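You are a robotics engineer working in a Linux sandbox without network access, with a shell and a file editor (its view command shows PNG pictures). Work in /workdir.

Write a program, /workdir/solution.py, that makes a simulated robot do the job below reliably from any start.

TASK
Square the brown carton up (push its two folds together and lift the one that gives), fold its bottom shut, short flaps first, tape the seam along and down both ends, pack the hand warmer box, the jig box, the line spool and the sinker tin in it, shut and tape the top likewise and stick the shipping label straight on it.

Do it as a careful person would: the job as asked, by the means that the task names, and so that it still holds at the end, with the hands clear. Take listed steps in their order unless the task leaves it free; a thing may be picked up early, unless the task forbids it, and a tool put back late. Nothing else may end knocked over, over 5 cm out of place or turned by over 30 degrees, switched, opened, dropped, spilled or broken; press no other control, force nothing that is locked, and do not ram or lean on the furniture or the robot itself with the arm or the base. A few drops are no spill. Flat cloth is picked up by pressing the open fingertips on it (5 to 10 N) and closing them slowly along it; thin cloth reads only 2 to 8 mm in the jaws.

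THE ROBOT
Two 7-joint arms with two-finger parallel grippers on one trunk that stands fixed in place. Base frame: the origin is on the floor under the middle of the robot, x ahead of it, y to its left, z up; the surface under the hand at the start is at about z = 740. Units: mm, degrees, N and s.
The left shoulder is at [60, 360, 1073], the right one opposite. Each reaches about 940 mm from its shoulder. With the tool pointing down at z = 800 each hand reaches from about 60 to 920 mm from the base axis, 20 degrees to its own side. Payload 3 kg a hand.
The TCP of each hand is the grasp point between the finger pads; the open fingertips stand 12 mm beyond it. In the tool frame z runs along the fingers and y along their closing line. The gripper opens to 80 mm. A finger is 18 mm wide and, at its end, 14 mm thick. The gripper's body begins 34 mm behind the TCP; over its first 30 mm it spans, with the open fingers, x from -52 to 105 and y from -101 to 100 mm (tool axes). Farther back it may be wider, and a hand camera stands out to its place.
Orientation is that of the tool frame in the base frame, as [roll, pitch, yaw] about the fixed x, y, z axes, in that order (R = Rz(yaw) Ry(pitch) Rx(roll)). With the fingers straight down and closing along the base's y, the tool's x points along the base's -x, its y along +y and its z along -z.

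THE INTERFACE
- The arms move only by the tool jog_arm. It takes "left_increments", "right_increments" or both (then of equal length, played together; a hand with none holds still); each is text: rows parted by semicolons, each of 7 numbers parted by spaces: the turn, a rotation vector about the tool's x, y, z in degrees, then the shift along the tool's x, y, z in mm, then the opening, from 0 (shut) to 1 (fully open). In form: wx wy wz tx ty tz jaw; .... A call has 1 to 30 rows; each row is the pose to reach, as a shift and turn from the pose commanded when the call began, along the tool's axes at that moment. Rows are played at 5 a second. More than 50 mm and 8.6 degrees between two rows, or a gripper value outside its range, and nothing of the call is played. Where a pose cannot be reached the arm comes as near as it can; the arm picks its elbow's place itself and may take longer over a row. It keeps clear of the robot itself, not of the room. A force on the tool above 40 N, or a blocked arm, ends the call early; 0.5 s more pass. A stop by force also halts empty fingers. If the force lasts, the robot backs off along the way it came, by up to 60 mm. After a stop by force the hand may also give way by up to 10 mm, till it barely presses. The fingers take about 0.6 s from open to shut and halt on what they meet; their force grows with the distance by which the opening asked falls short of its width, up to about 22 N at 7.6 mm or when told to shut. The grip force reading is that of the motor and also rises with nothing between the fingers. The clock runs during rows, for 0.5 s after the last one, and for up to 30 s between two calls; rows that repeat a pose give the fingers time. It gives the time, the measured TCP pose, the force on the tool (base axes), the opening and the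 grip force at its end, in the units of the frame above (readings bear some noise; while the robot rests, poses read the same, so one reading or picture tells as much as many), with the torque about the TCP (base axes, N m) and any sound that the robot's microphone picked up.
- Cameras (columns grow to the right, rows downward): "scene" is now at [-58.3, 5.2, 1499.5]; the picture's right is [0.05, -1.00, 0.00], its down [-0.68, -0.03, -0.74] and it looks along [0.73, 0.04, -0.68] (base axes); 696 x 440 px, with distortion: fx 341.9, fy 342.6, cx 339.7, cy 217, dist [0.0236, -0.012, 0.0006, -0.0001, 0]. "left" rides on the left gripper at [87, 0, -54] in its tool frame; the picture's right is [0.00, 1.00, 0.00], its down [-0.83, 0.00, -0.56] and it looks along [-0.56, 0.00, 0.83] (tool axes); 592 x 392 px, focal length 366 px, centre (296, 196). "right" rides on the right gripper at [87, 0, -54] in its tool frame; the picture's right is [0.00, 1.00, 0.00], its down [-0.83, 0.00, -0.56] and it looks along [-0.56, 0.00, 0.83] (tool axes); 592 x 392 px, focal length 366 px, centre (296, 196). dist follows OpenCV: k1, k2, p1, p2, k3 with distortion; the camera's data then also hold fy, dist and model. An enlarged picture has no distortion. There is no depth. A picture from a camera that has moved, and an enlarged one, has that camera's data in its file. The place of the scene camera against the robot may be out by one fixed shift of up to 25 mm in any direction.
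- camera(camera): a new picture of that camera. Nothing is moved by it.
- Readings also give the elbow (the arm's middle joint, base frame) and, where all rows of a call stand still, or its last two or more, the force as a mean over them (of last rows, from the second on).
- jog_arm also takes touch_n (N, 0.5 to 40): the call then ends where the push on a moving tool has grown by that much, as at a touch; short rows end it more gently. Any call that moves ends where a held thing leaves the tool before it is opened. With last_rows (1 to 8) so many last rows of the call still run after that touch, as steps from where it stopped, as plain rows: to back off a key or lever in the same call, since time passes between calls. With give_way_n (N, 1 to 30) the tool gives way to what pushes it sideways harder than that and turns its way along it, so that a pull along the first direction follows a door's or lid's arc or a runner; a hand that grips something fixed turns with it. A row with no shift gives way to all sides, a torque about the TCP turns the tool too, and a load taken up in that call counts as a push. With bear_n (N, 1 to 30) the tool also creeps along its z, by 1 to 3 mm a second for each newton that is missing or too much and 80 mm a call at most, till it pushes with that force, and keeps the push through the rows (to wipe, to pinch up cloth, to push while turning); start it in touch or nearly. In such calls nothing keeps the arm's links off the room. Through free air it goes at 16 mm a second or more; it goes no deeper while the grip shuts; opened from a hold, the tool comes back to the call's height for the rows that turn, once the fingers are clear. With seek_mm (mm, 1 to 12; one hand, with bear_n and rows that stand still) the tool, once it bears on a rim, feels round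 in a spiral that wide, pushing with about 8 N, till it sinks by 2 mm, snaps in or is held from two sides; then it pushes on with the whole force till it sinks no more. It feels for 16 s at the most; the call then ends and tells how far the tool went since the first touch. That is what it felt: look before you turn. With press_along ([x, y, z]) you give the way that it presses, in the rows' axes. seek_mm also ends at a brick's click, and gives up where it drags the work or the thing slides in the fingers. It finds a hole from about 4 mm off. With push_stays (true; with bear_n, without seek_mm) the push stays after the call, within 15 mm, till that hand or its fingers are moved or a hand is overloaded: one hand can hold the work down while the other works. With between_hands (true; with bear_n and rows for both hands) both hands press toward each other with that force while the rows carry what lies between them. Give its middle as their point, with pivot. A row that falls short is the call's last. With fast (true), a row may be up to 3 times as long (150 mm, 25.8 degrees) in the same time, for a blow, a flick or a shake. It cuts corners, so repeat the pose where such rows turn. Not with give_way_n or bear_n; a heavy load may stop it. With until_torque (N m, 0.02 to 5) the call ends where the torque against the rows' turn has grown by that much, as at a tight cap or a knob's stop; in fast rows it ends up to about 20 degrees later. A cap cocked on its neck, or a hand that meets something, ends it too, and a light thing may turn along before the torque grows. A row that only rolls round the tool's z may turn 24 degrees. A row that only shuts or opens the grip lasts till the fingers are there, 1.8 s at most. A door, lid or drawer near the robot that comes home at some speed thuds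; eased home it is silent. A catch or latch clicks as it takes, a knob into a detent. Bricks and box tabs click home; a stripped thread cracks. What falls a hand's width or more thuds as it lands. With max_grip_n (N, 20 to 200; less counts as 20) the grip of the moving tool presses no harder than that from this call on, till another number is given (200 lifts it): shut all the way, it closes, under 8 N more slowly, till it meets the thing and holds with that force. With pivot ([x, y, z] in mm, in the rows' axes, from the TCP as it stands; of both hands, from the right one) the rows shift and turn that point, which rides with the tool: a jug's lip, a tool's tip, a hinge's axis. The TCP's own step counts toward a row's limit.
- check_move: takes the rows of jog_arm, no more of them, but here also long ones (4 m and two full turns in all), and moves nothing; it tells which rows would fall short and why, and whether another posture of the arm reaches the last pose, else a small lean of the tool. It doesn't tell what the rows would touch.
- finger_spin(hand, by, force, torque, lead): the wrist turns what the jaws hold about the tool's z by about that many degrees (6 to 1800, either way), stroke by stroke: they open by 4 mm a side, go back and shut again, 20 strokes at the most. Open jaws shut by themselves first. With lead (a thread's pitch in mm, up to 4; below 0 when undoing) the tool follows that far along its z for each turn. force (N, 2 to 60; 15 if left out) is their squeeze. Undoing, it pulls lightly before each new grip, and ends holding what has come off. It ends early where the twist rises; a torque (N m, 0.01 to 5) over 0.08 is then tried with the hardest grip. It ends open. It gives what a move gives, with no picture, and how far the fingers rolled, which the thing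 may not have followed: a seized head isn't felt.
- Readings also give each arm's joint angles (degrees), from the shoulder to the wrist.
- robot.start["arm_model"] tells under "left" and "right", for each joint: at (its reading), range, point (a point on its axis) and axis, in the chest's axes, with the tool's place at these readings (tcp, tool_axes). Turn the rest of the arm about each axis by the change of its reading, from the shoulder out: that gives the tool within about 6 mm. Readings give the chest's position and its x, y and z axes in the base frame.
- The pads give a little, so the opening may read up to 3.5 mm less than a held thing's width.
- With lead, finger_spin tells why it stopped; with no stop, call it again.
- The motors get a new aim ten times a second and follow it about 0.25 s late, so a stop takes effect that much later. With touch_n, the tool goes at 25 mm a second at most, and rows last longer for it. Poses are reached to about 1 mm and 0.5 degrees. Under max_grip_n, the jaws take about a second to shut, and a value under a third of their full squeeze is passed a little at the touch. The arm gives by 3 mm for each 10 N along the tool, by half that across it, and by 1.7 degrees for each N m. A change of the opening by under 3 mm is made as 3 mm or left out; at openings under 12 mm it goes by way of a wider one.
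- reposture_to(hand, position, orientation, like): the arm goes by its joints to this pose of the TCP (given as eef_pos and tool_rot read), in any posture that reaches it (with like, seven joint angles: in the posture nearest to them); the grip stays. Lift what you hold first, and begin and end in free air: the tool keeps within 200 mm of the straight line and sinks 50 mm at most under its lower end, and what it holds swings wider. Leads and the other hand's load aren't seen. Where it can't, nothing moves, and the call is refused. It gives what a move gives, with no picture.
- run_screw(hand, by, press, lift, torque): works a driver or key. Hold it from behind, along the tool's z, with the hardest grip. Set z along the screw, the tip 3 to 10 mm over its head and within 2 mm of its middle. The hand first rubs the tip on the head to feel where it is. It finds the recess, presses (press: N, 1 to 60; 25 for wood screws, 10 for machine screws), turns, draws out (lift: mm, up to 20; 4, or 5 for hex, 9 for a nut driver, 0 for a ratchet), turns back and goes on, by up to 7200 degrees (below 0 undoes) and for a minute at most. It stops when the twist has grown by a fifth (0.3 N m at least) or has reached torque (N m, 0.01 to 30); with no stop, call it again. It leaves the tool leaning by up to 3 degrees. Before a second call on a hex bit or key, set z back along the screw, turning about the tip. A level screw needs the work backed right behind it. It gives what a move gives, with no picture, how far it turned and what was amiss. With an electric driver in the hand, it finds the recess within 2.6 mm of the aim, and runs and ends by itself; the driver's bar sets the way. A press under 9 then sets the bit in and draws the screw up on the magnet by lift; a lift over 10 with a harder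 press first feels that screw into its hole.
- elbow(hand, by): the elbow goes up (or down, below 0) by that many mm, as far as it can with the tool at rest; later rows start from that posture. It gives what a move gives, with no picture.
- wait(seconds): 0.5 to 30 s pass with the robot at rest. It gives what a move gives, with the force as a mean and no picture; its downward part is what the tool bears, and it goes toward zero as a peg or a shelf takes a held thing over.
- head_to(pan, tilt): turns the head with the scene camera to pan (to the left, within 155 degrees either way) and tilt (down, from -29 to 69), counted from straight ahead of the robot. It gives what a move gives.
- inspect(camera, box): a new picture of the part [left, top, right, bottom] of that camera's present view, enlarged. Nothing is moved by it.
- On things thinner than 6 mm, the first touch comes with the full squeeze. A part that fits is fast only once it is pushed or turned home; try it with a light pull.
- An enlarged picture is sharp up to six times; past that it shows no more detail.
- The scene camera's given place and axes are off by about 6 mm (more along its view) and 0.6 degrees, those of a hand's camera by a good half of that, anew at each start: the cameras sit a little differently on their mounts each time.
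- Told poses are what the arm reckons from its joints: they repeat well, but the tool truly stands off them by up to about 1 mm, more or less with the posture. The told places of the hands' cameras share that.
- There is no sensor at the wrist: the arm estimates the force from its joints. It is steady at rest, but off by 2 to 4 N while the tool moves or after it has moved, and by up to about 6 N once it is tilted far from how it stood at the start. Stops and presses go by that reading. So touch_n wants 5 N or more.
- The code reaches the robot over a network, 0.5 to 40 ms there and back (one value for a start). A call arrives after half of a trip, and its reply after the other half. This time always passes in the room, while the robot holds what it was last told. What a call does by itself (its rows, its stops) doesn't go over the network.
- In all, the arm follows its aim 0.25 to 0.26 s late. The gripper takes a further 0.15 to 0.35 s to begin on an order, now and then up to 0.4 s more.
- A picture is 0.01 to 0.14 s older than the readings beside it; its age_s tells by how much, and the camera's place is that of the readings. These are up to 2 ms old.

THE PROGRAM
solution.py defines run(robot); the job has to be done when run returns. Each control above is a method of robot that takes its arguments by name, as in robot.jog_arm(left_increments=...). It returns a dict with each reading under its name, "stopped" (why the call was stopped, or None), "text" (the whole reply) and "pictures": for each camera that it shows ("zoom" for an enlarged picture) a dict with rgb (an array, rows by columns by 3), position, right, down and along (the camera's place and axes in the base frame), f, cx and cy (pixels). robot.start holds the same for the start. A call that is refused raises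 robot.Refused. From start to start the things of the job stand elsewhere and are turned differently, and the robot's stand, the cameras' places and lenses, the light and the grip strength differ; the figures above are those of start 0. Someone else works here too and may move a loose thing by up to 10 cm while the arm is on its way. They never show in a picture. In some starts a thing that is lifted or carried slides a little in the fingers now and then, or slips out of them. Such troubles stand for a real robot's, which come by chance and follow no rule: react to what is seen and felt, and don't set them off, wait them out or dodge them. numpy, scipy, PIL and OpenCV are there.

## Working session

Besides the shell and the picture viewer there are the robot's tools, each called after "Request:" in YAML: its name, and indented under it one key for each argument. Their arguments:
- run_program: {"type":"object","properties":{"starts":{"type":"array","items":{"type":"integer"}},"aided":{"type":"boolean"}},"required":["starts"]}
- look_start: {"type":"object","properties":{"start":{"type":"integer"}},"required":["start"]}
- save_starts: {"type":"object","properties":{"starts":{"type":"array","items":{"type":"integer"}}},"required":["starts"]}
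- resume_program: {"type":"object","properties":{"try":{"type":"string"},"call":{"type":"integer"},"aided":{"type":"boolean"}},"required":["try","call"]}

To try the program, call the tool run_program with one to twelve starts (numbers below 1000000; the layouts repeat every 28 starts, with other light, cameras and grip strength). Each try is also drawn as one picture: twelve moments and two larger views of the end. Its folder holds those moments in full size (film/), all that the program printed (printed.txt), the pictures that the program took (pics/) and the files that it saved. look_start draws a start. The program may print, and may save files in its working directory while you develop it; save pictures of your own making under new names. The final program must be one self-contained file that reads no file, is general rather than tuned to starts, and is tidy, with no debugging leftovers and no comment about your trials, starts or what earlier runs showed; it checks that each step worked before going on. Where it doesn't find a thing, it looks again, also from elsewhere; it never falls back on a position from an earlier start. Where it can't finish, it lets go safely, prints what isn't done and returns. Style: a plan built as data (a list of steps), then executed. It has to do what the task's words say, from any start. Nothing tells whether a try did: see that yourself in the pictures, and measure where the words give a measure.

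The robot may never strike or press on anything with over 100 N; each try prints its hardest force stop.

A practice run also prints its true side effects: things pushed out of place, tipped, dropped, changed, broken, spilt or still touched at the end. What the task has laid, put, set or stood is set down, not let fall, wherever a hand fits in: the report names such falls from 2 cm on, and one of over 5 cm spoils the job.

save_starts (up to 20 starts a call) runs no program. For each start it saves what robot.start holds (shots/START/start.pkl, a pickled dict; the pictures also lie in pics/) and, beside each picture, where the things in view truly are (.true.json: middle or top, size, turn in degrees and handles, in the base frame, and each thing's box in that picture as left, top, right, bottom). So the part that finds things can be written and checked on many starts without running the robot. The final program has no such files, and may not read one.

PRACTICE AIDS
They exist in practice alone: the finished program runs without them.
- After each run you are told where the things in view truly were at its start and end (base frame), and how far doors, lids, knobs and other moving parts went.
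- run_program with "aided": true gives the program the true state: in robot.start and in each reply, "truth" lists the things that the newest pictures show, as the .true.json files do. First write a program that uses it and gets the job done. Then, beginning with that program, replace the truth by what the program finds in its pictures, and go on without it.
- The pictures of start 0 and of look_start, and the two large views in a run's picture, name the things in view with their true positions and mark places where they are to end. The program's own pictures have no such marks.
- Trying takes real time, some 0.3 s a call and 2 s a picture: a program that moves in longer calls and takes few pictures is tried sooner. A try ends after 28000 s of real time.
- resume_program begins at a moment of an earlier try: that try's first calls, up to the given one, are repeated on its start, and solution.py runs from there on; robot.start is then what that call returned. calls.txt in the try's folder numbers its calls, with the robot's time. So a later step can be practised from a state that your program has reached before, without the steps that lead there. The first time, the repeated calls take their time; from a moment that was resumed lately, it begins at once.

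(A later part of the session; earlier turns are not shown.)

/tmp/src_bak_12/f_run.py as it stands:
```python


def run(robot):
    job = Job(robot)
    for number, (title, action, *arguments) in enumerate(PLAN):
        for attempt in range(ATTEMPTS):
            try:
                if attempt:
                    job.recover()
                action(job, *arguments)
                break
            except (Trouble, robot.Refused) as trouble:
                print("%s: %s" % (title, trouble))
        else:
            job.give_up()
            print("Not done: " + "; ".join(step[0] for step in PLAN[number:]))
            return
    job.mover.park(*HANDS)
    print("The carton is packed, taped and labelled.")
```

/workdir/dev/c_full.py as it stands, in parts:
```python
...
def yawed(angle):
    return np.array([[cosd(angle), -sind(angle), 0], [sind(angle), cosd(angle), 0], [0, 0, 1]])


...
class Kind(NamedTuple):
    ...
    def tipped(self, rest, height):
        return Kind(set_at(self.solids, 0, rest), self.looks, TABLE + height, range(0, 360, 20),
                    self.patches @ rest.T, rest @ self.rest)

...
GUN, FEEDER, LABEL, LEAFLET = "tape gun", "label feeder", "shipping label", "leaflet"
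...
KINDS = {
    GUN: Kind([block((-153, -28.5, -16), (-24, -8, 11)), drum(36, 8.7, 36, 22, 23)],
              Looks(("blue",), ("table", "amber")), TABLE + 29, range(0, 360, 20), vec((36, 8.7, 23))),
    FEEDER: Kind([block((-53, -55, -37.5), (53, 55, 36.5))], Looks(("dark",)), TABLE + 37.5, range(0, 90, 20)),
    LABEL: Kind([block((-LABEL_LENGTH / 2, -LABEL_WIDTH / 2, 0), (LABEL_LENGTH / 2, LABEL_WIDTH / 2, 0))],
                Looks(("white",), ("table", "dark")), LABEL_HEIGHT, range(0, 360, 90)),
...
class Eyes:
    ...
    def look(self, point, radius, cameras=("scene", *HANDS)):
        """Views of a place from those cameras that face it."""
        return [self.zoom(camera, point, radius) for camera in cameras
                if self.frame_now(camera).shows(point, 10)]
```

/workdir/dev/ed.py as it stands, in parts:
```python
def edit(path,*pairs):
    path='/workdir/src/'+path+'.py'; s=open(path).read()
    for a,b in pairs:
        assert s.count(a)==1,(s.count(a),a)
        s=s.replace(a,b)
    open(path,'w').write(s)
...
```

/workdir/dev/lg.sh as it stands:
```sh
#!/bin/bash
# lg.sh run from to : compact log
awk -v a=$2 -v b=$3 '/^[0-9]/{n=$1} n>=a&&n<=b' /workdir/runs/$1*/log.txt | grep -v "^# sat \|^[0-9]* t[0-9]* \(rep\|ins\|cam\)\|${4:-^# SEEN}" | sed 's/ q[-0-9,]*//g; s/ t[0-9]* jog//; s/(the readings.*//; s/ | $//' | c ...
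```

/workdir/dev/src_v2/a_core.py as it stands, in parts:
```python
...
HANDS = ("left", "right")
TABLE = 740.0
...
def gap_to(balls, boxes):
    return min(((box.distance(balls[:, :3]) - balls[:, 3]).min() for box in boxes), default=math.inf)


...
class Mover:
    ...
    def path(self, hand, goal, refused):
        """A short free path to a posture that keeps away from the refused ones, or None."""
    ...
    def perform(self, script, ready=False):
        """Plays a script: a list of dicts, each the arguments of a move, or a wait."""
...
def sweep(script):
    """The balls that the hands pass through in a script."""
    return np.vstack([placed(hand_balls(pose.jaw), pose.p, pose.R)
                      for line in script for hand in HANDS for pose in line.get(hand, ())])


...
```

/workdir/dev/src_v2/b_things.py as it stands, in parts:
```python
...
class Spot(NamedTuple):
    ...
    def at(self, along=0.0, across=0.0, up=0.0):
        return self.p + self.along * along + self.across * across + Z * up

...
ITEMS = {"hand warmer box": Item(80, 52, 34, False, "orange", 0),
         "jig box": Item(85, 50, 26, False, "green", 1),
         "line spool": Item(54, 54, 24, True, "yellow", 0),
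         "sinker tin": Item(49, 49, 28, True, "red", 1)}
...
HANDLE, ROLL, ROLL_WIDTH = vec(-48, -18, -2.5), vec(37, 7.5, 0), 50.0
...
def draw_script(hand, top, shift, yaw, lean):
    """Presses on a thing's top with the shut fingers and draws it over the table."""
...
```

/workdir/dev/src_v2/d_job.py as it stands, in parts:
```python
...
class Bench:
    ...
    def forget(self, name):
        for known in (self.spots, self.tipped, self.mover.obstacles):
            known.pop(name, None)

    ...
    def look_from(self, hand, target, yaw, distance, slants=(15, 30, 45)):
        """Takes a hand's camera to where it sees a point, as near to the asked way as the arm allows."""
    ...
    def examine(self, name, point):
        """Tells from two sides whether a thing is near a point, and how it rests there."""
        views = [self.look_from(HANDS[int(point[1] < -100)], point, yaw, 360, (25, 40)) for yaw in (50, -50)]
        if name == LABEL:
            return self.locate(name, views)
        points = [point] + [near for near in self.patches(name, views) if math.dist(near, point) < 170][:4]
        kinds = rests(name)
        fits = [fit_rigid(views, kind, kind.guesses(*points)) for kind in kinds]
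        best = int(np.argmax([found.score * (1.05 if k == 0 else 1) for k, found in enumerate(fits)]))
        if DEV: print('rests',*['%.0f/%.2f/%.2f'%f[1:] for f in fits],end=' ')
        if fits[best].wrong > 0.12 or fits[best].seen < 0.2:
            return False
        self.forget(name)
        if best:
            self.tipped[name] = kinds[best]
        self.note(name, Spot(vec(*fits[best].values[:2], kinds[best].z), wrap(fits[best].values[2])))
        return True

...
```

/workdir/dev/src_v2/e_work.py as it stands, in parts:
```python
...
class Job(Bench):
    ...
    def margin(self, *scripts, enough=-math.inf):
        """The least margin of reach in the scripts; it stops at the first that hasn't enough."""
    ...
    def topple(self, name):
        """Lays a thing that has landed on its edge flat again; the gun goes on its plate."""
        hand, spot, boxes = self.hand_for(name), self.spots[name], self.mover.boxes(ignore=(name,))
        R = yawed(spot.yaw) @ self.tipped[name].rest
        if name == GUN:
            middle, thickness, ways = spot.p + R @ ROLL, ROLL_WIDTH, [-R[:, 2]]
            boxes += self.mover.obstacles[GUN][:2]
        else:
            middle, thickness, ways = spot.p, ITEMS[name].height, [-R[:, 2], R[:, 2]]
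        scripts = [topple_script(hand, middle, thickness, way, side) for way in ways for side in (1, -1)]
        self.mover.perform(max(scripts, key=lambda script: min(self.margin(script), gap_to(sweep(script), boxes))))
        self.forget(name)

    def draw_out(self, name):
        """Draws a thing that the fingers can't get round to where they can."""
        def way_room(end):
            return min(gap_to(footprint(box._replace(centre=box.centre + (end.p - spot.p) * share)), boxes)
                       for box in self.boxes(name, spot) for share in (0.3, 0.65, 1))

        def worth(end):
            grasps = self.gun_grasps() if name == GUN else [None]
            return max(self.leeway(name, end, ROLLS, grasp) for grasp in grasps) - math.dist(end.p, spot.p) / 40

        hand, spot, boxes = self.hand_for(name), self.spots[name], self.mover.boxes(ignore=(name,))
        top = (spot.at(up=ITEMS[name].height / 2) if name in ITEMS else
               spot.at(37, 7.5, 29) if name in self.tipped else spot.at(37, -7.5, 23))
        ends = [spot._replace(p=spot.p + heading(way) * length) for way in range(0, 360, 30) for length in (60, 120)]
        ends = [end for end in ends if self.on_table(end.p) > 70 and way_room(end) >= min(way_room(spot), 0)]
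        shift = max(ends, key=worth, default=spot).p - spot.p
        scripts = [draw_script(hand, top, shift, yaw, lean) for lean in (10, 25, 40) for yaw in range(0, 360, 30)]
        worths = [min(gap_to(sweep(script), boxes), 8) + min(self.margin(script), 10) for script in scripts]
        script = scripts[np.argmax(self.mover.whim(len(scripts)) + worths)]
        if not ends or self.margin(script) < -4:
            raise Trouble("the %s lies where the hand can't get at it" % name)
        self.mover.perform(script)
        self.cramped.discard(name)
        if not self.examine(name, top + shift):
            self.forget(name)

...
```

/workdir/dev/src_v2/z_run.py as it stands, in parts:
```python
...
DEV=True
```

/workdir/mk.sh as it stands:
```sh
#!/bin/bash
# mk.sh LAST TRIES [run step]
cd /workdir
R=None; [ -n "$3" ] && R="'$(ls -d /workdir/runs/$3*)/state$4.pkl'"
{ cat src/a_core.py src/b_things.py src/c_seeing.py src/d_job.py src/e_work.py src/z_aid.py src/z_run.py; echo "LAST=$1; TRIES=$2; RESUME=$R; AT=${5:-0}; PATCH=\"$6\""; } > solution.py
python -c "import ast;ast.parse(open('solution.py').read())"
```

```bash
cd /workdir && sed -n 260,848p src/e_work.py; cat src/f_run.py
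```

```text
            raise Trouble("the %s lies where the hand can't get at it" % name)
        self.mover.perform(script)
        self.cramped.discard(name)
        if not self.examine(name, top + shift):
            self.forget(name)

    def approach(self, name, rolls):
        """Brings the open hand close over a thing, looking on the way; its grasp, or None if it isn't there."""
        def grasps():
            return self.grasps(name, self.spots[name], rolls, self.grasp)

        def stays(within):
            spot = self.spots[name]
            if not self.locate(name, [self.eyes.whole(hand)]):
                self.forget(name)
                return False
            return math.dist(self.spots[name].p, spot.p) < within and abs(self.spots[name].yaw - spot.yaw) < within

        mover, hand = self.mover, self.hand_for(name)
        choice = self.best_grasp(name, grasps())[1]
        grasp = grasps()[choice]
        mover.begin(**{hand: [grasp.raised(170 if name == GUN else 130), grasp]})
        if not stays(12):
            return None
        spot, grasp = self.spots[name], grasps()[choice]
        mover.move(**{hand: [grasp.raised(100), grasp.raised(40)]}, step=30)
        if name not in self.tipped and not stays(8):
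            mover.shift(hand, Z * 100)
            return None
        self.note(name, spot)
        return grasp

    def pick_up(self, name, rolls):
        """Lifts a thing; False if it wasn't where it had been."""
        mover, hand = self.mover, self.hand_for(name)
        grasp = self.approach(name, rolls)
        if not grasp:
            return False
        if mover.move(**{hand: [grasp]}, touch=9):
            if mover.aim[hand].p[2] > grasp.p[2] + (2 if name == GUN else 5):
                self.cramped.add(name)
                raise Trouble("the hand came down on something beside the %s" % name)
            mover.shift(hand, Z)
        mover.grip(**{hand: 0.0})
        if abs(mover.gap(hand) - self.thickness(name)) > 6:
            mover.grip(**{hand: grasp.jaw})
            raise Trouble("the fingers missed the %s" % name)
        self.held[hand] = name
        self.cramped.discard(name)
        if name == GUN:
            self.gun_home = self.spots[GUN] if self.gun_at_home else self.gun_home
            self.gun_at_home, self.gun_seen = False, self.eyes.whole(hand)
        self.forget(name)
        mover.load[hand] = gun_load(self.grasp) if name == GUN else item_load(ITEMS[name])
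        mover.shift(hand, Z * 30, step=8)
        mover.shift(hand, Z * 100, step=25)
        self.check_hold(hand)
        return True

    def turning_place(self):
        """Scripts for turning the gun over, low above a free part of the table if they can be."""
        boxes = self.mover.boxes()
        places = itertools.product((1020, 1100, 1180), range(-200, 401, 75), range(450, 701, 50), (80, 110), (1, -1))
        for z, y, x, yaw, side in places:
            handle = Spot(vec(x, y, z), yaw)
            if self.on_table(handle.p) > 70 and self.extent.distance(handle.level(TABLE).p) > 110:
                scripts = turning_scripts(handle, side)
                room = np.vstack([sweep(sum(scripts, [])), rod(handle.p, handle.at(up=-130), 90)])
                if gap_to(room, boxes) > 25 and self.margin(sum(scripts, [])) > 6:
                    return scripts
        raise Trouble("there is no room to turn the tape gun over")

    def turn_gun_over(self):
        give, take_back, leave = self.turning_place()
        self.mover.begin(**outline(give + take_back))
        self.check_hold("right")
        for script, hand in ((give[1:], "left"), (take_back, "right")):
            self.mover.perform(script, True)
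            self.held[hand] = GUN
            self.check_hold(hand)
            self.let_go(other(hand), 0.6)
        self.grasp = overturned(self.grasp)
        self.mover.load["right"] = gun_load(self.grasp)
        self.mover.perform(leave, True)

    def gun_grasps(self):
        return OVERTURNED_GRASPS if GUN in self.tipped else GUN_GRASPS

    def rearrange(self, name):
        """Gets a thing that can't be taken in the usual way to a better place; the gun by another grasp."""
        def leeway(grasp):
            return min(self.leeway(GUN, self.spots[GUN], ROLLS, grasp), 5)

        if name == GUN:
            self.grasp = max(self.gun_grasps(), key=leeway)
        if name != GUN or leeway(self.grasp) < 5 * (name in self.cramped):
            self.draw_out(name)
        elif self.pick_up(GUN, ROLLS):
            if self.grasp is OVERTURNED_GRASPS[0]:
                self.turn_gun_over()
            self.put_down(GUN)

    def take(self, name):
        rolls = (0,) if name == GUN else ROLLS
        for _ in range(8):
            if name in self.held.values():
                return
            self.grasp = GUN_GRASP
            if name not in self.spots:
                self.find(name)
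            if name in self.tipped and self.tipped[name].on_edge:
                self.topple(name)
            elif name in self.tipped or self.leeway(name, self.spots[name], rolls) < 6 * (name in self.cramped):
                self.rearrange(name)
            else:
                self.pick_up(name, rolls)
        if name not in self.held.values():
            raise Trouble("the %s can't be taken" % name)

    def let_go(self, hand, jaw):
        self.mover.grip(**{hand: jaw})
        self.held[hand] = self.mover.load[hand] = None

    def put(self, name, spot):
        mover, hand = self.mover, self.hand_for(name)
        poses = self.grasps(name, spot, (0,), self.grasp)
        pose = poses[self.best_grasp(name, poses)[1]]
        shut = pose.opened(0.0)
        mover.begin(**{hand: [shut.raised(130), shut]})
        self.check_hold(hand)
        mover.move(**{hand: [shut.raised(30)]}, step=25)
        mover.move(**{hand: [shut.raised(-8 if name == GUN else -1)]}, touch=8)
        self.let_go(hand, pose.jaw)
        if name == GUN and is_overturned(self.grasp):
            self.tipped[GUN] = rests(GUN)[-1]
        self.note(name, spot)
        mover.shift(hand, Z * 40, step=15)
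        mover.shift(hand, Z * (130 if name == GUN else 90))
        if not self.locate(name, [self.eyes.whole(hand)]) or math.dist(self.spots[name].p, spot.p) > 25:
            raise Trouble("the %s isn't where it was put" % name)
        self.gun_at_home |= spot is self.gun_home and name not in self.tipped

    def resting_place(self, name):
        """A place out of the way for a thing; the gun's own, unless that is needed or hard to reach."""
        avoid = np.vstack([self.reserved, footprint(self.extent)])
        if name == GUN and gap_to(avoid, gun_boxes(self.gun_home)) > 5 and self.suits(GUN, self.gun_home):
            return self.gun_home
        return self.free_spot(name, avoid)

    def put_down(self, name):
        self.put(name, self.resting_place(name))

    def make_room(self, *balls):
        """Moves loose things out of the given room, and out of the room that is reserved."""
        avoid = np.vstack([self.reserved, *balls])
        for _ in range(8):
            names = [name for name in (*ITEMS, GUN) if name in self.spots
                     and not self.is_clear(name, self.spots[name], avoid, 5)]
            if not names:
                return
            name = max(names, key=lambda name: self.best_grasp(name, self.grasps(name, self.spots[name]))[0])
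            self.take(name)
            self.put(name, self.free_spot(name, np.vstack([avoid, footprint(self.extent)])))
        raise Trouble("things keep getting in the way")

    # ---- the carton

    def ready(self, script_for, form=None, spot=None):
        """Brings the hands to the start of a script and sees that the carton is still there."""
        for _ in range(3):
            script = script_for(self.carton)
            self.mover.begin(**outline(script))
            if self.carton_unmoved():
                self.expect(form or self.form, spot)
                return script[1:]
            self.see_carton()
        raise Trouble("the carton doesn't stay where it is")

    def rework(self, script_for, form=None, spot=None):
        """Plays a script on the carton, and looks at what came of it."""
        self.make_room(sweep(script_for(self.carton)))
        self.mover.perform(self.ready(script_for, form, spot), True)
        self.arrive()
        self.see_carton()

    def square_up(self):
        if self.form.corner > 80:
            return
        place, offset, elsewhere = self.squaring_place()
        if elsewhere:
            self.make_room(carried(self.carton, place, flat_box), squaring_room(place, offset, 0))
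            self.rework(lambda flat: drag_script(flat, place), spot=place)
            place, offset, elsewhere = self.squaring_place()
        if elsewhere:
            raise Trouble("the flat carton isn't where it can be squared up")
        first = self.form.corner * (self.form.corner > 8)
        self.make_room(squaring_room(place, offset, first))
        script = self.ready(lambda flat: squaring_script(flat, offset, first), Form(LYING))
        flat = self.carton.level(TABLE)
        self.mover.perform(script[:1], True)
        if not self.carton_unmoved():
            raise Trouble("the carton has been moved")
        self.mover.perform(script[1:3], True)
        if not self.mover.shift("right", flat.along * 28, touch=6, step=4):
            raise Trouble("the fingers missed the carton's folds")
        travel = (self.mover.aim["right"].p - fold_lift(flat, offset, first).p) @ flat.along
        self.mover.perform(raise_fold(flat, flat._replace(p=flat.at(travel + 9)), offset, first), True)
        self.arrive()
        self.see_carton()
        if not 80 < self.form.corner < 100:
            raise Trouble("the carton's corners are at %.0f degrees" % self.form.corner)

    def stand(self, z):
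        def assess(spot):
            return min(self.standing_place(spot)[0], self.slide_leans(spot)[0])

        if self.form.z == LYING and self.standing_place(self.carton)[0] < (0 if z == UPRIGHT else -6):
            spot = self.first_fit(self.lying_places(self.site), assess, 3, 12)[1]
            if spot:
                self.slide(spot)
        if self.form.z == LYING:
            spot = (self.standing_place(self.carton)[1] or self.site).level(z)
            self.make_room(carried(self.carton, spot))
            self.rework(lambda carton: stand_script(carton, spot), Form(z), spot)
        if self.form.z != z:
            raise Trouble("the carton doesn't stand")

    def lay_down(self):
        if self.form.z == INVERTED:
            if self.lying_place(self.carton)[0] < 3:
                self.centre()
            spot = self.lying_place(self.carton)[1]
            if not spot:
                raise NoRoom("there is no place to lay the carton")
            self.make_room(carried(self.carton, spot), footprint(lying_box(spot)))
            self.rework(lambda carton: tumble_script(carton, spot), Form(LYING, 90, 90, 90), spot)
        if self.form.z != LYING:
            raise Trouble("the carton doesn't lie on its side")

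    def slide_leans(self, spot):
        """The best margin for sliding the carton to a spot, and the hands' leans for it."""
        def worth(leans):
            script = slide_script(self.carton, spot, leans)
            room = np.vstack([sweep(script), carried(self.carton, spot)[-99:]])
            return min(self.margin(script), gap_to(room, self.fixtures()))
        spot, lowest = spot.level(self.form.z), self.flaps[1::2].min()
        leans = () if lowest < -15 else (45, 25) if lowest > 60 and self.form.z != LYING else (45,)
        return max(((worth(pair), pair) for pair in itertools.product(leans, repeat=2)), default=(-math.inf, None))

    def slide(self, spot):
        spot, leans = spot.level(self.form.z), self.slide_leans(spot)[1]
        self.make_room(carried(self.carton, spot))
        self.rework(lambda carton: slide_script(carton, spot, leans, 3 + len(self.packed)), spot=spot)

    def centre(self, script_for=None, load=None):
        """Takes the carton back to its site if it has strayed, unless the script has room and reach as it is."""
        site = self.site.level(self.form.z)
        strayed = max(math.dist(self.carton.p, site.p) / 22, abs(self.carton.yaw - site.yaw) / 8)
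        if strayed < 0.5:
            return
        if script_for and strayed < 2 and self.on_table(self.carton.p) > 70:
            script, self.mover.load["right"] = script_for(self.carton), load
            margin, self.mover.load["right"] = self.margin(script), None
            if gap_to(sweep(script), self.fixtures()) > 6 and margin > 3:
                return
        if self.form.z == INVERTED and self.flaps.max() < 25:
            if self.margin(carry_script(self.carton, site)) > -4:
                self.make_room(carried(self.carton, site))
                self.rework(lambda carton: carry_script(carton, site), spot=site)
        elif self.slide_leans(site)[0] > -4:
            self.slide(site)

    def spread(self, long):
        kind, angles = ("long", slice(0, 4, 2)) if long else ("short", slice(1, 4, 2))
        most = LONG_SPREAD if long else SHORT_SPREAD
        if self.flaps[angles].max() > -33:
            self.centre()
            self.rework(lambda carton: spread_script(carton, long, most), self.form._replace(**{kind: -0.57 * most}))
        if self.flaps[angles].max() > -33:
            raise Trouble("the %s flaps don't stay apart" % kind)

    def fold(self, long):
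        def script_for(carton):
            return script(carton, min(self.flaps[angles].min(), 0))

        kind, angles = ("long", slice(0, 4, 2)) if long else ("short", slice(1, 4, 2))
        script, rest, least = (long_flaps_script, 52, 35) if long else (short_flaps_script, 87, 65)
        if self.flaps[angles].min() < least:
            self.centre(script_for)
            self.rework(script_for, self.form._replace(**{kind: rest}))
        if self.flaps[angles].min() < least:
            raise Trouble("the %s flaps don't stay folded" % kind)

    def roll_tape(self):
        """Runs the gun over the seam, feeling for the first end and keeping the roller pressed on."""
        mover = self.mover
        self.ready(taping_script, self.form._replace(long=90, short=90))
        self.check_hold("right")
        if DEV: print('drift %.0f'%drift(self.gun_seen, self.eyes.whole("right")),end=' ')
        if drift(self.gun_seen, self.eyes.whole("right")) > 9:
            raise Trouble("the tape gun has slid in the fingers")
        mover.heard.clear()
        mover.perform(tape_start_script(self.carton)[1:], True)
        carton = self.felt(self.carton, -self.carton.along)
        for push in (11, 14, 17):
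            if not mover.has_heard("rip"):
                if DEV: print('push',push,end=' ')
                self.roll(*tape_press_script(carton, push))
        if not mover.has_heard("rip"):
            mover.shift("right", carton.along * -40, step=8)
            raise Trouble("the tape's end doesn't stick")
        for k in range(len(tape_run_script(carton))):
            line = tape_run_script(carton)[k]
            climb, normal = line.pop("climb", False), line.pop("feel", None)
            rolled = self.roll(line)
            for _ in range(4 * climb):
                if (self.roller(mover.aim["right"]) - self.roller(mover.measured("right"))) @ carton.along > 5:
                    carton = carton._replace(p=carton.at(up=2.5))
                    if DEV: print('climb',end=' ')
                    mover.shift("right", Z * 2.5)
            if rolled and normal is not None:
                carton = self.felt(carton, normal)
        mover.heard.clear()
        for line in cut_script(carton):
            if not mover.has_heard("snap"):
                if DEV: print('c',end='')
                self.roll(line)
        mover.perform(tape_end_script(carton), True)
        self.arrive()

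    def roll(self, line):
        """Plays a line of the taping; False if the roller caught. The tape ties the gun down, so it goes on."""
        mover = self.mover
        try:
            mover.move(**line)
        except Trouble:
            self.check_hold("right")
            return False
        return mover.gap("right") < GUN_WIDTH + 3.5

    @staticmethod
    def roller(hand):
        return hand.p + hand.R @ GUN_GRASP.R.T @ (ROLLER - GUN_GRASP.p)

    def felt(self, carton, normal):
        """The carton, shifted so that its face with this normal lies against the roller."""
        roller = self.roller(self.mover.measured("right"))
        beyond = (roller - carton.p) @ normal - (53 + ROLLER_RADIUS if normal[2] else END)
        if DEV: print('%.1f'%beyond,end=' ')
        shift = (carton.p + normal * beyond - self.carton.p) @ yawed(carton.yaw)
        return carton._replace(p=self.carton.p + yawed(carton.yaw) @ np.clip(shift, (-17, 0, -6), (12, 0, 10)))

    def bare_places(self):
        """Those parts of the seam and of the ends that show no tape."""
        views = self.see_carton()
        carton = self.carton
        places = {"the seam at %d" % along: (Z, [carton.at(along + step, 0, 53) for step in (-4, 0, 4)])
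                  for along in range(-90, 91, 20)}
        for side, name in ((1, "left"), (-1, "right")):
            places["the %s end" % name] = (carton.along * side,
                                           [carton.at(HALF_LENGTH * side, 0, 53 - down) for down in (24, 28, 32)])
        bare = []
        for name, (normal, points) in places.items():
            def squareness(view):
                return unit(view.p - points[1]) @ normal if view.shows(points[1], 20) else -1
            if max(map(squareness, views)) < 0.5:
                hand = "left" if (points[1] - carton.p) @ carton.along > 0 else "right"
                views.append(self.look_from(hand, points[1], bearing(carton.p - points[1]), 330, (50, 40)))
            view = max(views, key=squareness)
            middle, beside = (view.saturation([point + carton.across * off for point in points for off in offs])
                              for offs in ((-9, -4, 4, 9), (-52, -44, 44, 52)))
            if DEV: self.mover.robot.say('sat',name,'%.0f'%(100*(middle-beside)))
            if middle - beside < 0.07:
                bare.append(name)
        return bare

    def tape(self):
        if self.form.long < 80 or self.bare_places():
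            self.centre(taping_script, gun_load(GUN_GRASP))
            self.make_room(sweep(taping_script(self.carton)))
            self.take(GUN)
            self.roll_tape()
            self.mover.park("left")
            self.put_down(GUN)
        bare = self.bare_places()
        if bare or self.form.long < 80:
            raise Trouble("there is no tape on " + ", ".join(bare or ["the flaps"]))

    def return_gun(self):
        self.glance()
        if not self.gun_at_home:
            self.take(GUN)
            self.put(GUN, self.gun_home)

    def is_inside(self, name):
        view = self.look_from("left", self.carton.p, self.carton.yaw - 90, 330, (12, 20))
        rows, columns = np.nonzero(view.mask(ITEMS[name].colour))
        points = view.on_level(np.column_stack([columns, rows]), TABLE + 30)
        inside = standing_box(self.carton.p, self.carton.yaw, 200, 150, 100).distance(points) == 0
        return inside.sum() * (view.depth(self.carton.p - Z * 25) / view.f) ** 2 > 150

    def pack(self, name):
        mover, item = self.mover, ITEMS[name]
        if name in self.packed:
            return
        self.take(name)
        script = self.ready(lambda carton: packing_script(carton, item))
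        self.check_hold("left")
        mover.perform(script[:-1], True)
        mover.move(**script[-1])
        if mover.measured("left").p[2] - packing_pose(self.carton, item).p[2] > 14:
            raise Trouble("the hand doesn't get down into the carton")
        self.let_go("left", (item.width + 12) / 80)
        mover.shift("left", Z * 50, step=12)
        mover.shift("left", Z * 80)
        if not self.is_inside(name):
            raise Trouble("the %s isn't in the carton" % name)
        self.packed.add(name)
        self.see_carton()

    # ---- the label

    def label_place(self):
        """Where the carton is to stand for its label, which hand takes that, and on which side its camera goes."""
        def assess(option):
            spot, hold = option
            peel, lay = peel_script(self.spots[LABEL], *hold), lay_script(spot, *hold) + dab_script(spot, hold[0])
            spare = 0 if spot is self.carton else 10
            if (gap_to(sweep(peel), [carton_box(spot, 3)]) > 10 + spare and self.on_table(spot.p) > 90 + spare
                    and gap_to(sweep(lay), self.fixtures()) > spare):
                margin = min(reach[hold], self.margin(lay))
                return margin + 4 if margin < 0 or not spare else min(margin, self.slide_leans(spot)[0])

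        reach = {hold: self.margin(peel_script(self.spots[LABEL], *hold)) for hold in itertools.product(HANDS, (1, -1))}
        spots = [Spot(self.carton.p + heading(yaw) * shift, yaw)
                 for shift in range(-260, 201, 20) for yaw in (135, 120, 110, 100, 90, 80, 70)]
        spots.sort(key=lambda spot: math.dist(spot.p, self.carton.p) + 1.5 * abs(spot.yaw - self.carton.yaw))
        options = itertools.product([self.carton] + spots, [hold for hold in reach if reach[hold] > 2])
        option = self.first_fit(options, assess, 5, 60)[1]
        if not option:
            raise NoRoom("there is no room to take the label")
        return option

    def see_label(self):
        """How the label has shifted and turned in the fingers, to the other hand's camera."""
        holder = self.label_hold[0]
        hand = self.mover.measured(holder)
        sheet = [block((-LABEL_WIDTH / 2, 0, -LABEL_LENGTH / 2), (LABEL_WIDTH / 2, 0, LABEL_LENGTH / 2))]

        def model(values):
            held = held_label(*values)
            return set_at(sheet, hand.p + hand.R @ held.p, hand.R @ held.R)
        view = self.eyes.zoom(other(holder), hand.p + hand.R[:, 2] * 60, 130)
        found = fit([view], Looks(("white",), ("table", "card", "amber", "dark")), model,
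                    [(0, 0, 0, 0)], (4, 3, 3, 4), 0.7, (3, 1, 1, 10))
        if DEV: print('label',found.values.round(1),round(found.seen,2),round(found.wrong,2),end=' ')
        if found.seen < 0.2:
            self.held[holder] = self.mover.load[holder] = None
            raise Trouble("the label isn't in the fingers")
        sure = found.wrong < 0.1 and (np.abs(found.values) < (25, 20, 20, 35)).all()
        return found.values[:3] * (np.abs(found.values[:3]) > (5, 3, 2)) * sure

    def take_label(self):
        if LABEL in self.held.values():
            return
        if LABEL not in self.spots:
            self.find(LABEL)
        for _ in range(5):
            label = self.spots[LABEL]
            spot, self.label_hold = self.label_place()
            hand = self.label_hold[0]
            if spot is not self.carton:
                self.slide(spot)
                continue
            self.mover.grip(**{hand: 1.0})
            views = [self.look_from(hand, label.p, label.yaw, 260)]
            if not self.locate(LABEL, views):
                self.find(FEEDER)
                self.find(LABEL)
            elif math.dist(label.p, self.spots[LABEL].p) < 10:
                break
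        else:
            raise Trouble("the way to the label doesn't come clear")
        self.mover.perform(peel_script(self.spots[LABEL], *self.label_hold))
        self.forget(LABEL)
        self.held[hand], self.mover.load[hand] = LABEL, rod((0, 0, 20), (0, 0, 90), 40)

    def stick_label(self):
        if not self.label_laid:
            self.take_label()
        mover, hand = self.mover, self.label_hold[0]
        if self.label_laid:
            self.rework(lambda carton: [{other(hand): [dab(facing(carton, hand), -42, 110, 0.45)]},
                                        *dab_script(carton, hand)])
        else:
            self.ready(lambda carton: lay_script(carton, *self.label_hold))
            script = lay_script(self.carton, *self.label_hold, self.see_label())
            mover.move(**script[0], step=10)
            self.label_laid, self.held[hand], mover.load[hand] = True, None, None
            mover.perform(script[1:] + dab_script(self.carton, hand), True)
        views = self.see_carton()
        meant = Spot(facing(self.carton, hand).at(0, LABEL_OFFSET), self.carton.yaw)
        kind = KINDS[LABEL]._replace(looks=Looks(("white",), ("card", "amber", "table")), z=self.carton.p[2] + 53)
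        stuck = fit_kind(views, kind, [meant])
        if DEV: print('stuck',stuck and ((stuck.p-meant.p)[:2].round(1),round(stuck.yaw-meant.yaw,1)),end=' ')
        if not stuck or abs(stuck.yaw - meant.yaw) > 5 or math.dist(stuck.p[:2], meant.p[:2]) > 40:
            self.label_laid = not self.locate(LABEL, self.eyes.look(self.spots[FEEDER].p, 130))
            raise Trouble("the label doesn't lie flat and straight on the carton")

    # ---- after trouble

    def clear_hands(self):
        """Lets go of the carton and lifts the hands off the work, the one with the tape gun first."""
        mover = self.mover
        for hand in HANDS:
            if self.held[hand] and not self.holds(hand):
                self.forget(self.held[hand])
                self.held[hand] = mover.load[hand] = None
        for hand in HANDS[::-1]:
            if not self.held[hand] and mover.aim[hand].jaw < 0.3:
                mover.grip(**{hand: 0.5})
            pose = mover.aim[hand]
            if clearances(*mover.body(hand), mover.boxes()).min() < 30:
                with contextlib.suppress(Trouble, mover.robot.Refused):
                    mover.move(**{hand: [pose.backed(15).raised(15), pose.backed(30).raised(130)]}, step=20)

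    def recover(self):
        self.clear_hands()
        if self.carton and self.site:
            self.see_carton()
            self.glance()
            for name in {*ITEMS, GUN} & {*self.held.values()}:
                self.put_down(name)
            for name in {*ITEMS, GUN} - {*self.spots, *self.packed}:
                if name in ITEMS and self.form.z == UPRIGHT and self.is_inside(name):
                    self.packed.add(name)
                else:
                    self.find(name)

    def carry_out(self, title, action, *arguments):
        """Does one step of the plan, trying again after trouble; False if it can't be done."""
        self.slack = 0.0
        for attempt in range(ATTEMPTS):
            try:
                self.mover.variety = 2.0 * max(attempt - 1, 0)
                if attempt:
                    self.recover()
                action(self, *arguments)
                return True
            except (Trouble, self.mover.robot.Refused) as trouble:
                print("%s: %s" % (title, trouble))
                if DEV: print('   at #%d'%self.mover.robot.n); self.mover.robot.say('TROUBLE',trouble)
                self.slack += 4 * isinstance(trouble, NoRoom)
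        return False

    def give_up(self):
        """Sets down what the hands hold, and takes them out of the way."""
        self.clear_hands()
        for name in self.held.values():
            with contextlib.suppress(Trouble, self.mover.robot.Refused):
                if name == GUN:
                    self.put(GUN, self.gun_home)
                elif name in ITEMS:
                    self.put(name, self.free_spot(name, footprint(self.extent)))
        self.withdraw()

    def withdraw(self):
        with contextlib.suppress(Trouble, self.mover.robot.Refused):
            self.mover.park(*HANDS)


PLAN = [
    ("find the things", Job.survey),
    ("choose a place to work", Job.choose_site),
    ("square the carton up", Job.square_up),
    ("stand it bottom up", Job.stand, INVERTED),
    ("fold the short bottom flaps", Job.fold, False),
    ("fold the long bottom flaps", Job.fold, True),
    ("tape the bottom", Job.tape),
    ("lay it on its side", Job.lay_down),
    ("stand it upright", Job.stand, UPRIGHT),
    ("bend the short top flaps apart", Job.spread, False),
    ("bend the long top flaps apart", Job.spread, True),
    *[("pack the " + name, Job.pack, name) for name in ITEMS],
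    ("fold the short top flaps", Job.fold, False),
    ("fold the long top flaps", Job.fold, True),
    ("tape the top", Job.tape),
    ("stick the label on", Job.stick_label),
    ("put the tape gun back", Job.return_gun)]


def run(robot):
    job = Job(robot)
    for number, step in enumerate(PLAN):
        if not job.carry_out(*step):
            job.give_up()
            print("Not done: " + "; ".join(title for title, *_ in PLAN[number:]))
            return
    job.withdraw()
    print("The carton is packed, taped and labelled.")
```

```bash
cd /workdir && cp src/c_seeing.py dev/c_full.py && cp dev/src_v2/c_seeing.py src/c_seeing.py && diff -r src dev/src_v2; ./mk.sh 99 8 && sed -e 's/^ *loose=.*$//' -e 's/; g,kk=max.*$//' -e "s/,'| loose'.*$/)/" dev/lean.py > dev/lean2.py && time python dev/lean2.py . 2>&1 | tail -40
```

```text
/067_start4 [ 885 -475  769  103] rigid 0 [ 892 -472  100] 236 137 156 191 0.90/0.00
/069_start4 [ 760 -491  767   94] rigid 3 [ 760 -490   94] 58 74 -24 141 0.57/0.00
/070_start4 [ 791 -515  769   65] rigid 0 [ 797 -516   61] 241 147 94 197 0.93/0.00
074_start13 [ 713 -563  769    9] rigid 0 [ 714 -567    6] 243 137 111 196 0.93/0.00
/074_start9 [ 698 -614  786   38] rigid 1 [ 699 -612   40] 57 239 114 152 0.90/0.01
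/075_start9 [ 710 -516  769  119] rigid 0 [ 713 -509  116] 205 153 112 155 0.90/0.00
/076_start9 [ 837 -364  769   95] rigid 0 [ 842 -359   91] 233 179 178 187 0.93/0.00
/076_start9 [ 710 -407  769   96] rigid 0 [ 715 -402   94] 229 168 115 179 0.93/0.00
/077_start3 [ 775 -563  769  -10] rigid 0 [ 776 -565  347] 208 129 124 173 0.93/0.00
078_start23 [ 645 -608  769   21] rigid 0 [ 647 -611   19] 255 142 94 197 0.94/0.00
078_start23 [ 690 -589  769   21] rigid 0 [ 691 -593   18] 252 141 107 193 0.93/0.00
078_start27 [ 776 -501  769    3] rigid 0 [ 778 -504    1] 232 149 137 196 0.90/0.00
080_start30 [ 819 -578  769  102] rigid 0 [ 828 -575   98] 235 135 134 191 0.90/0.00
080_start30 [ 769 -452  769   63] rigid 0 [ 777 -453   59] 235 147 111 195 0.92/0.00
080_start33 [ 788 -691  769   -5] rigid 0 [ 789 -693   -8] 238 123 94 181 0.94/0.00
080_start33 [ 785 -693  769   -6] rigid 0 [ 787 -696   -9] 237 121 93 179 0.94/0.00
081_start34 [ 740 -521  769   10] rigid 0 [ 742 -524    8] 237 138 114 191 0.92/0.00
081_start34 [ 743 -447  767  112] rigid 3 [ 744 -445  112] 45 68 -7 136 0.58/0.00
081_start41 [ 839 -431  767  172] rigid 3 [ 838 -433  174] 64 28 42 138 0.65/0.00
081_start41 [ 703 -567  769   -9] rigid 0 [ 705 -571  348] 220 146 113 182 0.94/0.00
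081_start44 [ 910 -366  769   95] rigid 0 [ 919 -363   90] 240 165 179 201 0.89/0.00
081_start45 [ 680 -550  767  125] rigid 3 [ 677 -551  125] 40 48 -22 137 0.64/0.00
085_start59 [ 791 -583  769    0] rigid 0 [ 793 -585   -2] 239 147 120 193 0.92/0.00
085_start59 [ 792 -555  769    0] rigid 0 [ 793 -555   -4] 236 147 125 191 0.92/0.00
085_start60 [ 790 -557  769   85] rigid 0 [ 796 -555   81] 242 157 120 192 0.94/0.00
085_start60 [ 925 -452  789  126] rigid 2 [ 948 -442  308] 191 201 205 177 0.72/0.03
real	0m19.122s
user	0m36.863s
sys	0m0.160s
```

```bash
cd /workdir && cat dev/ed.py | head -30; grep -n "def topple_script" -A22 src/b_things.py; grep -n "def draw_script" -A16 src/b_things.py; cat src/z_run.py; dev/lg.sh 085_start60 548 566 | cut -c1-220
```

```text
def edit(path,*pairs):
    path='/workdir/src/'+path+'.py'; s=open(path).read()
    for a,b in pairs:
        assert s.count(a)==1,(s.count(a),a)
        s=s.replace(a,b)
    open(path,'w').write(s)
def cut(path,start,end,new=''):
    path='/workdir/src/'+path+'.py'; s=open(path).read()
    assert s.count(start)==1,(s.count(start),start)
    i=s.index(start); j=s.index(end,i+1) if end else len(s)
    open(path,'w').write(s[:i]+new+s[j:])
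426:def topple_script(hand, middle, thickness, way, side):
427-    """Takes a thing that stands on its edge by its top, leans it over that way and lets go."""
428-    def leaning(angle, up):
429-        turn = rot(np.cross(Z, way), angle)
430-        return Pose(foot + turn @ (start.p - foot) + Z * up, turn @ start.R, 0.0)
431-    aside, foot = np.cross(Z, way) * side, vec(*middle[:2], TABLE) + way * thickness / 2
432-    start = Pose(middle + Z * (middle[2] - TABLE - 8), frame(-Z * cosd(15) - aside * sind(15), x=aside), 1.0)
433-    end = leaning(42, 3)
434-    balls = placed(hand_balls(1.0), end.p, end.R)
435-    end = end.raised(max(0, TABLE + 8 - (balls[:, 2] - balls[:, 3]).min()))
436-    return [{hand: [start.raised(90)]}, {hand: [start], "touch": 12}, {hand: [start.opened(0.0)] * 4},
437-            {hand: [leaning(0, 10), leaning(21, 14), end.raised(8), end], "step": 6, "turn": 4},
438-            {hand: [end.opened(1.0)] * 4}, {hand: [end.opened(1.0).backed(50)], "step": 8},
439-            {hand: [end.opened(1.0).backed(60).raised(90)]}]
440-
441-
442-def draw_script(hand, top, shift, yaw, lean):
443-    """Presses on a thing's top with the shut fingers and draws it over the table."""
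444-    R = rot(Z, yaw) @ rot(Y, lean) @ DOWN
445-    start = Pose(top - R @ vec(-9 * np.sign(R[2, 0]), 0, 12), R, 0.0)
446-    end = start.moved(shift)
447-    return [{hand: [start.backed(120).raised(30)]}, {hand: [start.backed(60).raised(8), start.raised(8)], "touch": 12},
448-            {hand: [start.raised(-2.5)], "step": 3}, {hand: [end.raised(-2.5)], "step": 6},
442:def draw_script(hand, top, shift, yaw, lean):
443-    """Presses on a thing's top with the shut fingers and draws it over the table."""
444-    R = rot(Z, yaw) @ rot(Y, lean) @ DOWN
445-    start = Pose(top - R @ vec(-9 * np.sign(R[2, 0]), 0, 12), R, 0.0)
446-    end = start.moved(shift)
447-    return [{hand: [start.backed(120).raised(30)]}, {hand: [start.backed(60).raised(8), start.raised(8)], "touch": 12},
448-            {hand: [start.raised(-2.5)], "step": 3}, {hand: [end.raised(-2.5)], "step": 6},
449-            {hand: [end.raised(12)], "step": 6}, {hand: [end.backed(120).raised(30)]}]
450-
451-
452-def item_grasp(item, spot, turn, roll):
453-    """The hand over an item, closing across it, with the fingertips a little below its top."""
454-    R = rot(Z, spot.yaw + turn) @ rot(X, roll) @ DOWN
455-    return Pose(spot.at(up=item.height / 2 - GRIP_DEPTH) - R[:, 2] * 12, R, min(1.0, (item.width + 24) / 80))
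456-
457-
458-def item_load(item):

import pickle,traceback,time,os
TN={GUN:'blue tape gun'}
class Dev(Job):
    def note(s,name,spot):
        Job.note(s,name,spot); t=s.mover.robot.now.get(TN.get(name,name)) if "now" in s.mover.robot.__dict__ else None
        if t: s.mover.robot.say('SEEN',name,(spot.p-t['centre']).round(1),round(wrap(spot.yaw-t['yaw']-90*(name in(LABEL,FEEDER)),KINDS[name].turns.stop),1))
    def note_carton(s,form,values):
        Job.note_carton(s,form,values); T=s.mover.robot.recent(); e=''
        t=T.get('brown carton')
        if t:
            o=vec(*t['centre']); a=Spot(o,t['yaw']%180)
            if form.z!=LYING: o=o+a.across*76.75*np.sign((s.carton.p-o)@a.across)
            e='err %s %.1f'%((s.carton.p-o)[:2].round(1),wrap(s.carton.yaw-a.yaw,180))
        msg='  C %s %s'%(' '.join('%.0f'%v for v in values),e)+' '+angles(T)
        s.mover.robot.say(msg)
    def see_carton(s):
        s.lv=Job.see_carton(s); return s.lv
    def bare_places(s):
        b=Job.bare_places(s); v=s.lv[0]; o=[]
        for a in (-60,60):
            xs=np.arange(-60,61.); sat=np.array([v.saturation([s.carton.at(a+d,x,53) for d in (-4,0,4)]) for x in xs]); m=sat>np.percentile(sat,20)+.14
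            o.append('%.0f/%d'%(xs[m].mean(),m.sum()) if m.any() else '-')
        print('off',*o,end=' '); return b
KEEP=('table','spots','carton','form','flaps','expected','heading_for','site','gun_home','reserved','held','grasp','extent','gun_at_home','label_hold','label_laid','packed','tipped')
def dump(v):
    if isinstance(v,tuple) and hasattr(v,'_fields'): return ('NT',type(v).__name__,[dump(x) for x in v])
    if isinstance(v,dict): return {k:dump(x) for k,x in v.items()}
    if isinstance(v,list): return [dump(x) for x in v]
    return v
def undump(v):
    if isinstance(v,tuple) and len(v)==3 and isinstance(v[0],str) and v[0]=='NT': return globals()[v[1]](*[undump(x) for x in v[2]])
    if isinstance(v,dict): return {k:undump(x) for k,x in v.items()}
    if isinstance(v,list): return [undump(x) for x in v]
    return v
def run(robot):
    global ATTEMPTS; ATTEMPTS=TRIES
    r=Log(robot); first=0
    if RESUME:
        S=undump(pickle.load(open(RESUME,'rb'))); first=S['k']; r.n=S['n']
        r.start=dict(robot.start,pictures=S['pics'])
    job=Dev(r); job.mover.job=job; r.job=job
    if RESUME:
        for a in ('carton','heading_for'):
            if S['job'][a] and S['job'][a].p[2]==794: S['job'][a]=S['job'][a].level(UPRIGHT)
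        for a in ('form','expected'):
            if S['job'][a].z==794: S['job'][a]=S['job'][a]._replace(z=UPRIGHT)
        job.__dict__.update({a:b for a,b in S['job'].items() if b is not None}); job.mover.obstacles=S['obs']; job.mover.load=S['load']; job.mover.aim=S['aim']; job.eyes.errors=S['err']
        if job.carton: job.block_carton(job.form.z,(*job.carton.p[:2],job.carton.yaw,job.form.corner,*job.flaps))
        if AT:
            r.n=abs(AT); job.mover.aim={h:job.mover.measured(h).opened(min(1,job.mover.gap(h)/80)) for h in HANDS}
        job.eyes.frames['scene']=View('scene',S['head'],None); job.eyes.frames['scene'].correct(S['err']['scene']); r.head=S['head']
        exec(PATCH)
    for k,(title,action,*args) in enumerate(PLAN):
        if k<first: continue
        pickle.dump(dump(dict(k=k,n=r.n,job={a:getattr(job,a,None) for a in KEEP},obs=job.mover.obstacles,load=job.mover.load,aim=job.mover.aim,err=job.eyes.errors,pics=r.start['pictures'],head=r.head)),open('state%d.pkl'%k,'wb'))
        if k>LAST: break
        r.say('STEP',k,title); t0=time.time(); n0=r.n
        try:
            if AT>0 and k==first: job.recover()
            if not job.carry_out(title,action,*args):
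                if GIVEUP: job.give_up()
                return
        except Exception: print(traceback.format_exc()[-700:]); return
        print('%d@%d'%(k,n0),*sorted(set(h[7:].replace('a ','') for h in job.mover.heard)),*([job.site.p[:2],round(job.site.yaw)] if k==1 else []),end='; '); job.mover.heard.clear()
_play=Mover.play
def _p(s,rows,touch):
    r=_play(s,rows,touch); j=getattr(s,'job',None)
    if j and j.held['right']==GUN and 'right' in rows and GUNLOG:
        c=j.carton; f=lambda h:(h.p+h.R@j.grasp.R.T@(ROLLER-j.grasp.p)-c.at(up=53))@np.column_stack([c.along,c.across,Z])
        F=s.force('right')@np.column_stack([c.along,c.across,Z])
        if np.linalg.norm(f(s.aim['right']))<170: print('   ro',f(s.measured('right')).round().astype(int),'aim',f(s.aim['right']).round().astype(int),'F',F.round().astype(int),'g',s.gap('right'),*[l[7:] for l in s.last['text'].split('\n') if l.startswith('heard')])
    return r
Mover.play=_p
GUNLOG=False; GIVEUP=False
DEV=True
548 r4 | L 466,382,1198 F1,-1,2 g48 R 784,-612,777 F0,2,3 g22
550 r4 | L 466,382,1198 F0,-1,2 g48 R 784,-612,806 F1,1,-2 g22
551 r4 | L 467,382,1198 F2,-0,2 g48 R 784,-613,906 F1,-1,-2 g22
# TROUBLE stopped (right hand): the held thing left the tool; the commanded pose is now the measured one
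558 r4 | L 594,-4,950 F1,-0,2 g48 R 847,-395,1042 F0,-2,3 g40
# MOVED blue tape gun 925.0 -452.0 789.0 126.0
```

```bash
cd /workdir && grep -n "^ROLL\|ROLL," src/b_things.py | head -3; python - <<'E'
import sys; sys.path.insert(0,'dev')
from ed import *
edit('d_job',('''        """Tells from two sides whether a thing is near a point, and how it rests there."""
        views = [self.look_from(HANDS[int(point[1] < -100)], point, yaw, 360, (25, 40)) for yaw in (50, -50)]
''','''        """Tells from three sides whether a thing is near a point, and how it rests there."""
        views = self.eyes.look(point, 300, ["scene"])
        views += [self.look_from(HANDS[int(point[1] < -100)], point, yaw, 360, (25, 40)) for yaw in (50, -50)]
'''))
edit('e_work',('''        self.mover.perform(max(scripts, key=lambda script: min(self.margin(script), gap_to(sweep(script), boxes))))
        self.forget(name)
''','''        worths = [min(self.margin(script), gap_to(sweep(script), boxes) + 15) for script in scripts]
        if DEV: print('topple',np.round(worths))
        if max(worths) < -4:
            self.draw_out(name)
        else:
            self.mover.perform(scripts[np.argmax(worths)])
            self.forget(name)

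    def top_of(self, name):
        spot, kind = self.spots[name], self.tipped.get(name, KINDS[name])
        if name != GUN:
            return spot.at(up=kind.z - TABLE)
        roll = spot.p + yawed(spot.yaw) @ kind.rest @ ROLL
        return roll + Z * (55 if kind.on_edge else 27 if name in self.tipped else 23)
'''),
('''        top = (spot.at(up=ITEMS[name].height / 2) if name in ITEMS else
               spot.at(37, 7.5, 29) if name in self.tipped else spot.at(37, -7.5, 23))
''','''        top = self.top_of(name)
'''),
('''        scripts = [draw_script(hand, top, shift, yaw, lean) for lean in (10, 25, 40) for yaw in range(0, 360, 30)]
''','''        scripts = [draw_script(hand, top, shift, yaw, lean) for lean in (10, 25, 40, 55) for yaw in range(0, 360, 30)]
'''))
E
./mk.sh 99 8 085_start60 17 558; ls runs | tail -3; grep -n "class Spot" -A28 src/a_core.py | head -50
```

```text
52:ROLLER, ROLLER_RADIUS, GUN_WIDTH = vec(141.5, -50.5, 0), 12.0, 22.0
53:HANDLE, ROLL, ROLL_WIDTH = vec(-48, -18, -2.5), vec(37, 7.5, 0), 50.0
085_start65
085_start66
085_start67
```

```bash
cd /workdir && grep -n "class Spot" -A28 src/b_things.py | head -50; grep -n "def look" -A5 src/c_seeing.py
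```

```text
12:class Spot(NamedTuple):
13-    """Where a thing is: its middle and its turn about the vertical."""
14-    p: np.ndarray
15-    yaw: float
16-
17-    @property
18-    def along(self):
19-        return heading(self.yaw)
20-
21-    @property
22-    def across(self):
23-        return heading(self.yaw - 90)
24-
25-    def at(self, along=0.0, across=0.0, up=0.0):
26-        return self.p + self.along * along + self.across * across + Z * up
27-
28-    def level(self, z):
29-        return self._replace(p=vec(self.p[0], self.p[1], z))
30-
31-    def toward(self, end, share):
32-        return Spot(self.p + (end.p - self.p) * share, self.yaw + (end.yaw - self.yaw) * share)
33-
34-
35-class Item(NamedTuple):
36-    length: float
37-    width: float
38-    height: float
39-    round: bool
40-    colour: str
377:    def look(self, point, radius, cameras=("scene", *HANDS)):
378-        """Views of a place from those cameras that face it."""
379-        return [self.zoom(camera, point, radius) for camera in cameras
380-                if self.frame_now(camera).shows(point, 10)]
```

Request:
resume_program:
  try: "085_start60"
  call: 558
  aided: true

```text
start 60: the program ran to its end; ended at 961 s after 38 calls; force stops 0; side effects: hand warmer box was let fall 2 cm into its place; jig box was let fall 2 cm into its place; sinker tin was let fall 3 cm into its place; picture: runs/086_start60/film.png
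truly, at the start (base frame, mm): brown carton middle [700.0, -225.0, 742.0], turned -90.0 degrees; hand warmer box middle [580.0, 122.0, 757.0], turned 11.0 degrees; brown carton inside top [655.0, -225.0, 818.0], turned -90.0 degrees; jig box middle [649.0, -49.0, 753.0], turned -124.0 degrees; line spool middle [784.0, 137.0, 752.0], turned 129.0 degrees; sinker tin middle [675.0, 191.0, 754.0], turned 10.0 degrees; shipping label middle [839.0, -30.0, 815.0], turned -77.0 degrees; brown carton back bottom flap middle [611.0, -375.0, 751.0], turned to 0.0 degrees (shut 90.0, open 0.0); brown carton front bottom flap middle [611.0, -225.0, 742.0], turned to 0.0 degrees (shut 90.0, open 0.0); brown carton left bottom flap middle [615.0, -200.0, 748.0], turned to 0.0 degrees (shut 90.0, open 0.0); brown carton back wall middle [700.0, -375.0, 751.0], turned to 178.0 degrees (shut 90.0, open 0.0); brown carton left wall middle [700.0, -200.0, 748.0], turned to 2.0 degrees (shut 90.0, open 0.0); brown carton back top flap middle [789.0, -375.0, 751.0], turned to 0.0 degrees (shut 90.0, open 0.0); brown carton left top flap middle [785.0, -200.0, 748.0], turned to 0.0 degrees (shut 90.0, open 0.0); brown carton front top flap middle [789.0, -225.0, 742.0], turned to 0.0 degrees (shut 90.0, open 0.0); blue tape gun middle [808.0, -571.0, 769.0], turned 33.0 degrees
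truly, at the end (base frame, mm): brown carton middle [694.0, -22.0, 792.0], turned -59.0 degrees; hand warmer box middle [610.0, -2.0, 764.0], turned 49.0 degrees; brown carton inside top [628.0, -61.0, 748.0], turned -59.0 degrees; jig box middle [649.0, -124.0, 760.0], turned -134.0 degrees; line spool middle [585.0, -76.0, 758.0], turned -175.0 degrees; sinker tin middle [674.0, -42.0, 759.0], turned -110.0 degrees; shipping label middle [839.0, -30.0, 815.0], turned -77.0 degrees
truly, parts that move: brown carton back bottom flap turns from 90 (shut) to 0 (open) degrees: 0 at the start, -2.9 to 90.3 on the way, 90 at the end; brown carton front bottom flap turns from 90 (shut) to 0 (open) degrees: 0 at the start, 0 to 90.3 on the way, 90 at the end; brown carton left bottom flap turns from 90 (shut) to 0 (open) degrees: 0 at the start, 0 to 144.1 on the way, 89.7 at the end; brown carton back wall turns from 90 (shut) to 0 (open) degrees: 178 at the start, 45 to 178 on the way, 90.8 at the end; brown carton left wall turns from 90 (shut) to 0 (open) degrees: 2 at the start, 2 to 135.1 on the way, 89.2 at the end; brown carton back top flap turns from 90 (shut) to 0 (open) degrees: 0 at the start, -86.2 to 90 on the way, 53.1 at the end; brown carton left top flap turns from 90 (shut) to 0 (open) degrees: 0 at the start, -80.4 to 138.7 on the way, 87.7 at the end; brown carton front top flap turns from 90 (shut) to 0 (open) degrees: 0 at the start, -85.6 to 89.3 on the way, 52.5 at the end
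tape the top: the tape gun lies where the hand can't get at it
   at #568
tape the top: the tape gun lies where the hand can't get at it
   at #572
tape the top: the tape gun lies where the hand can't get at it
   at #576
tape the top: the tape gun lies where the hand can't get at it
   at #580
tape the top: the tape gun lies where the hand can't get at it
   at #584
tape the top: the tape gun lies where the hand can't get at it
   at #588
tape the top: the tape gun lies where the hand can't get at it
   at #592
tape the top: the tape gun lies where the hand can't get at it
   at #596
```

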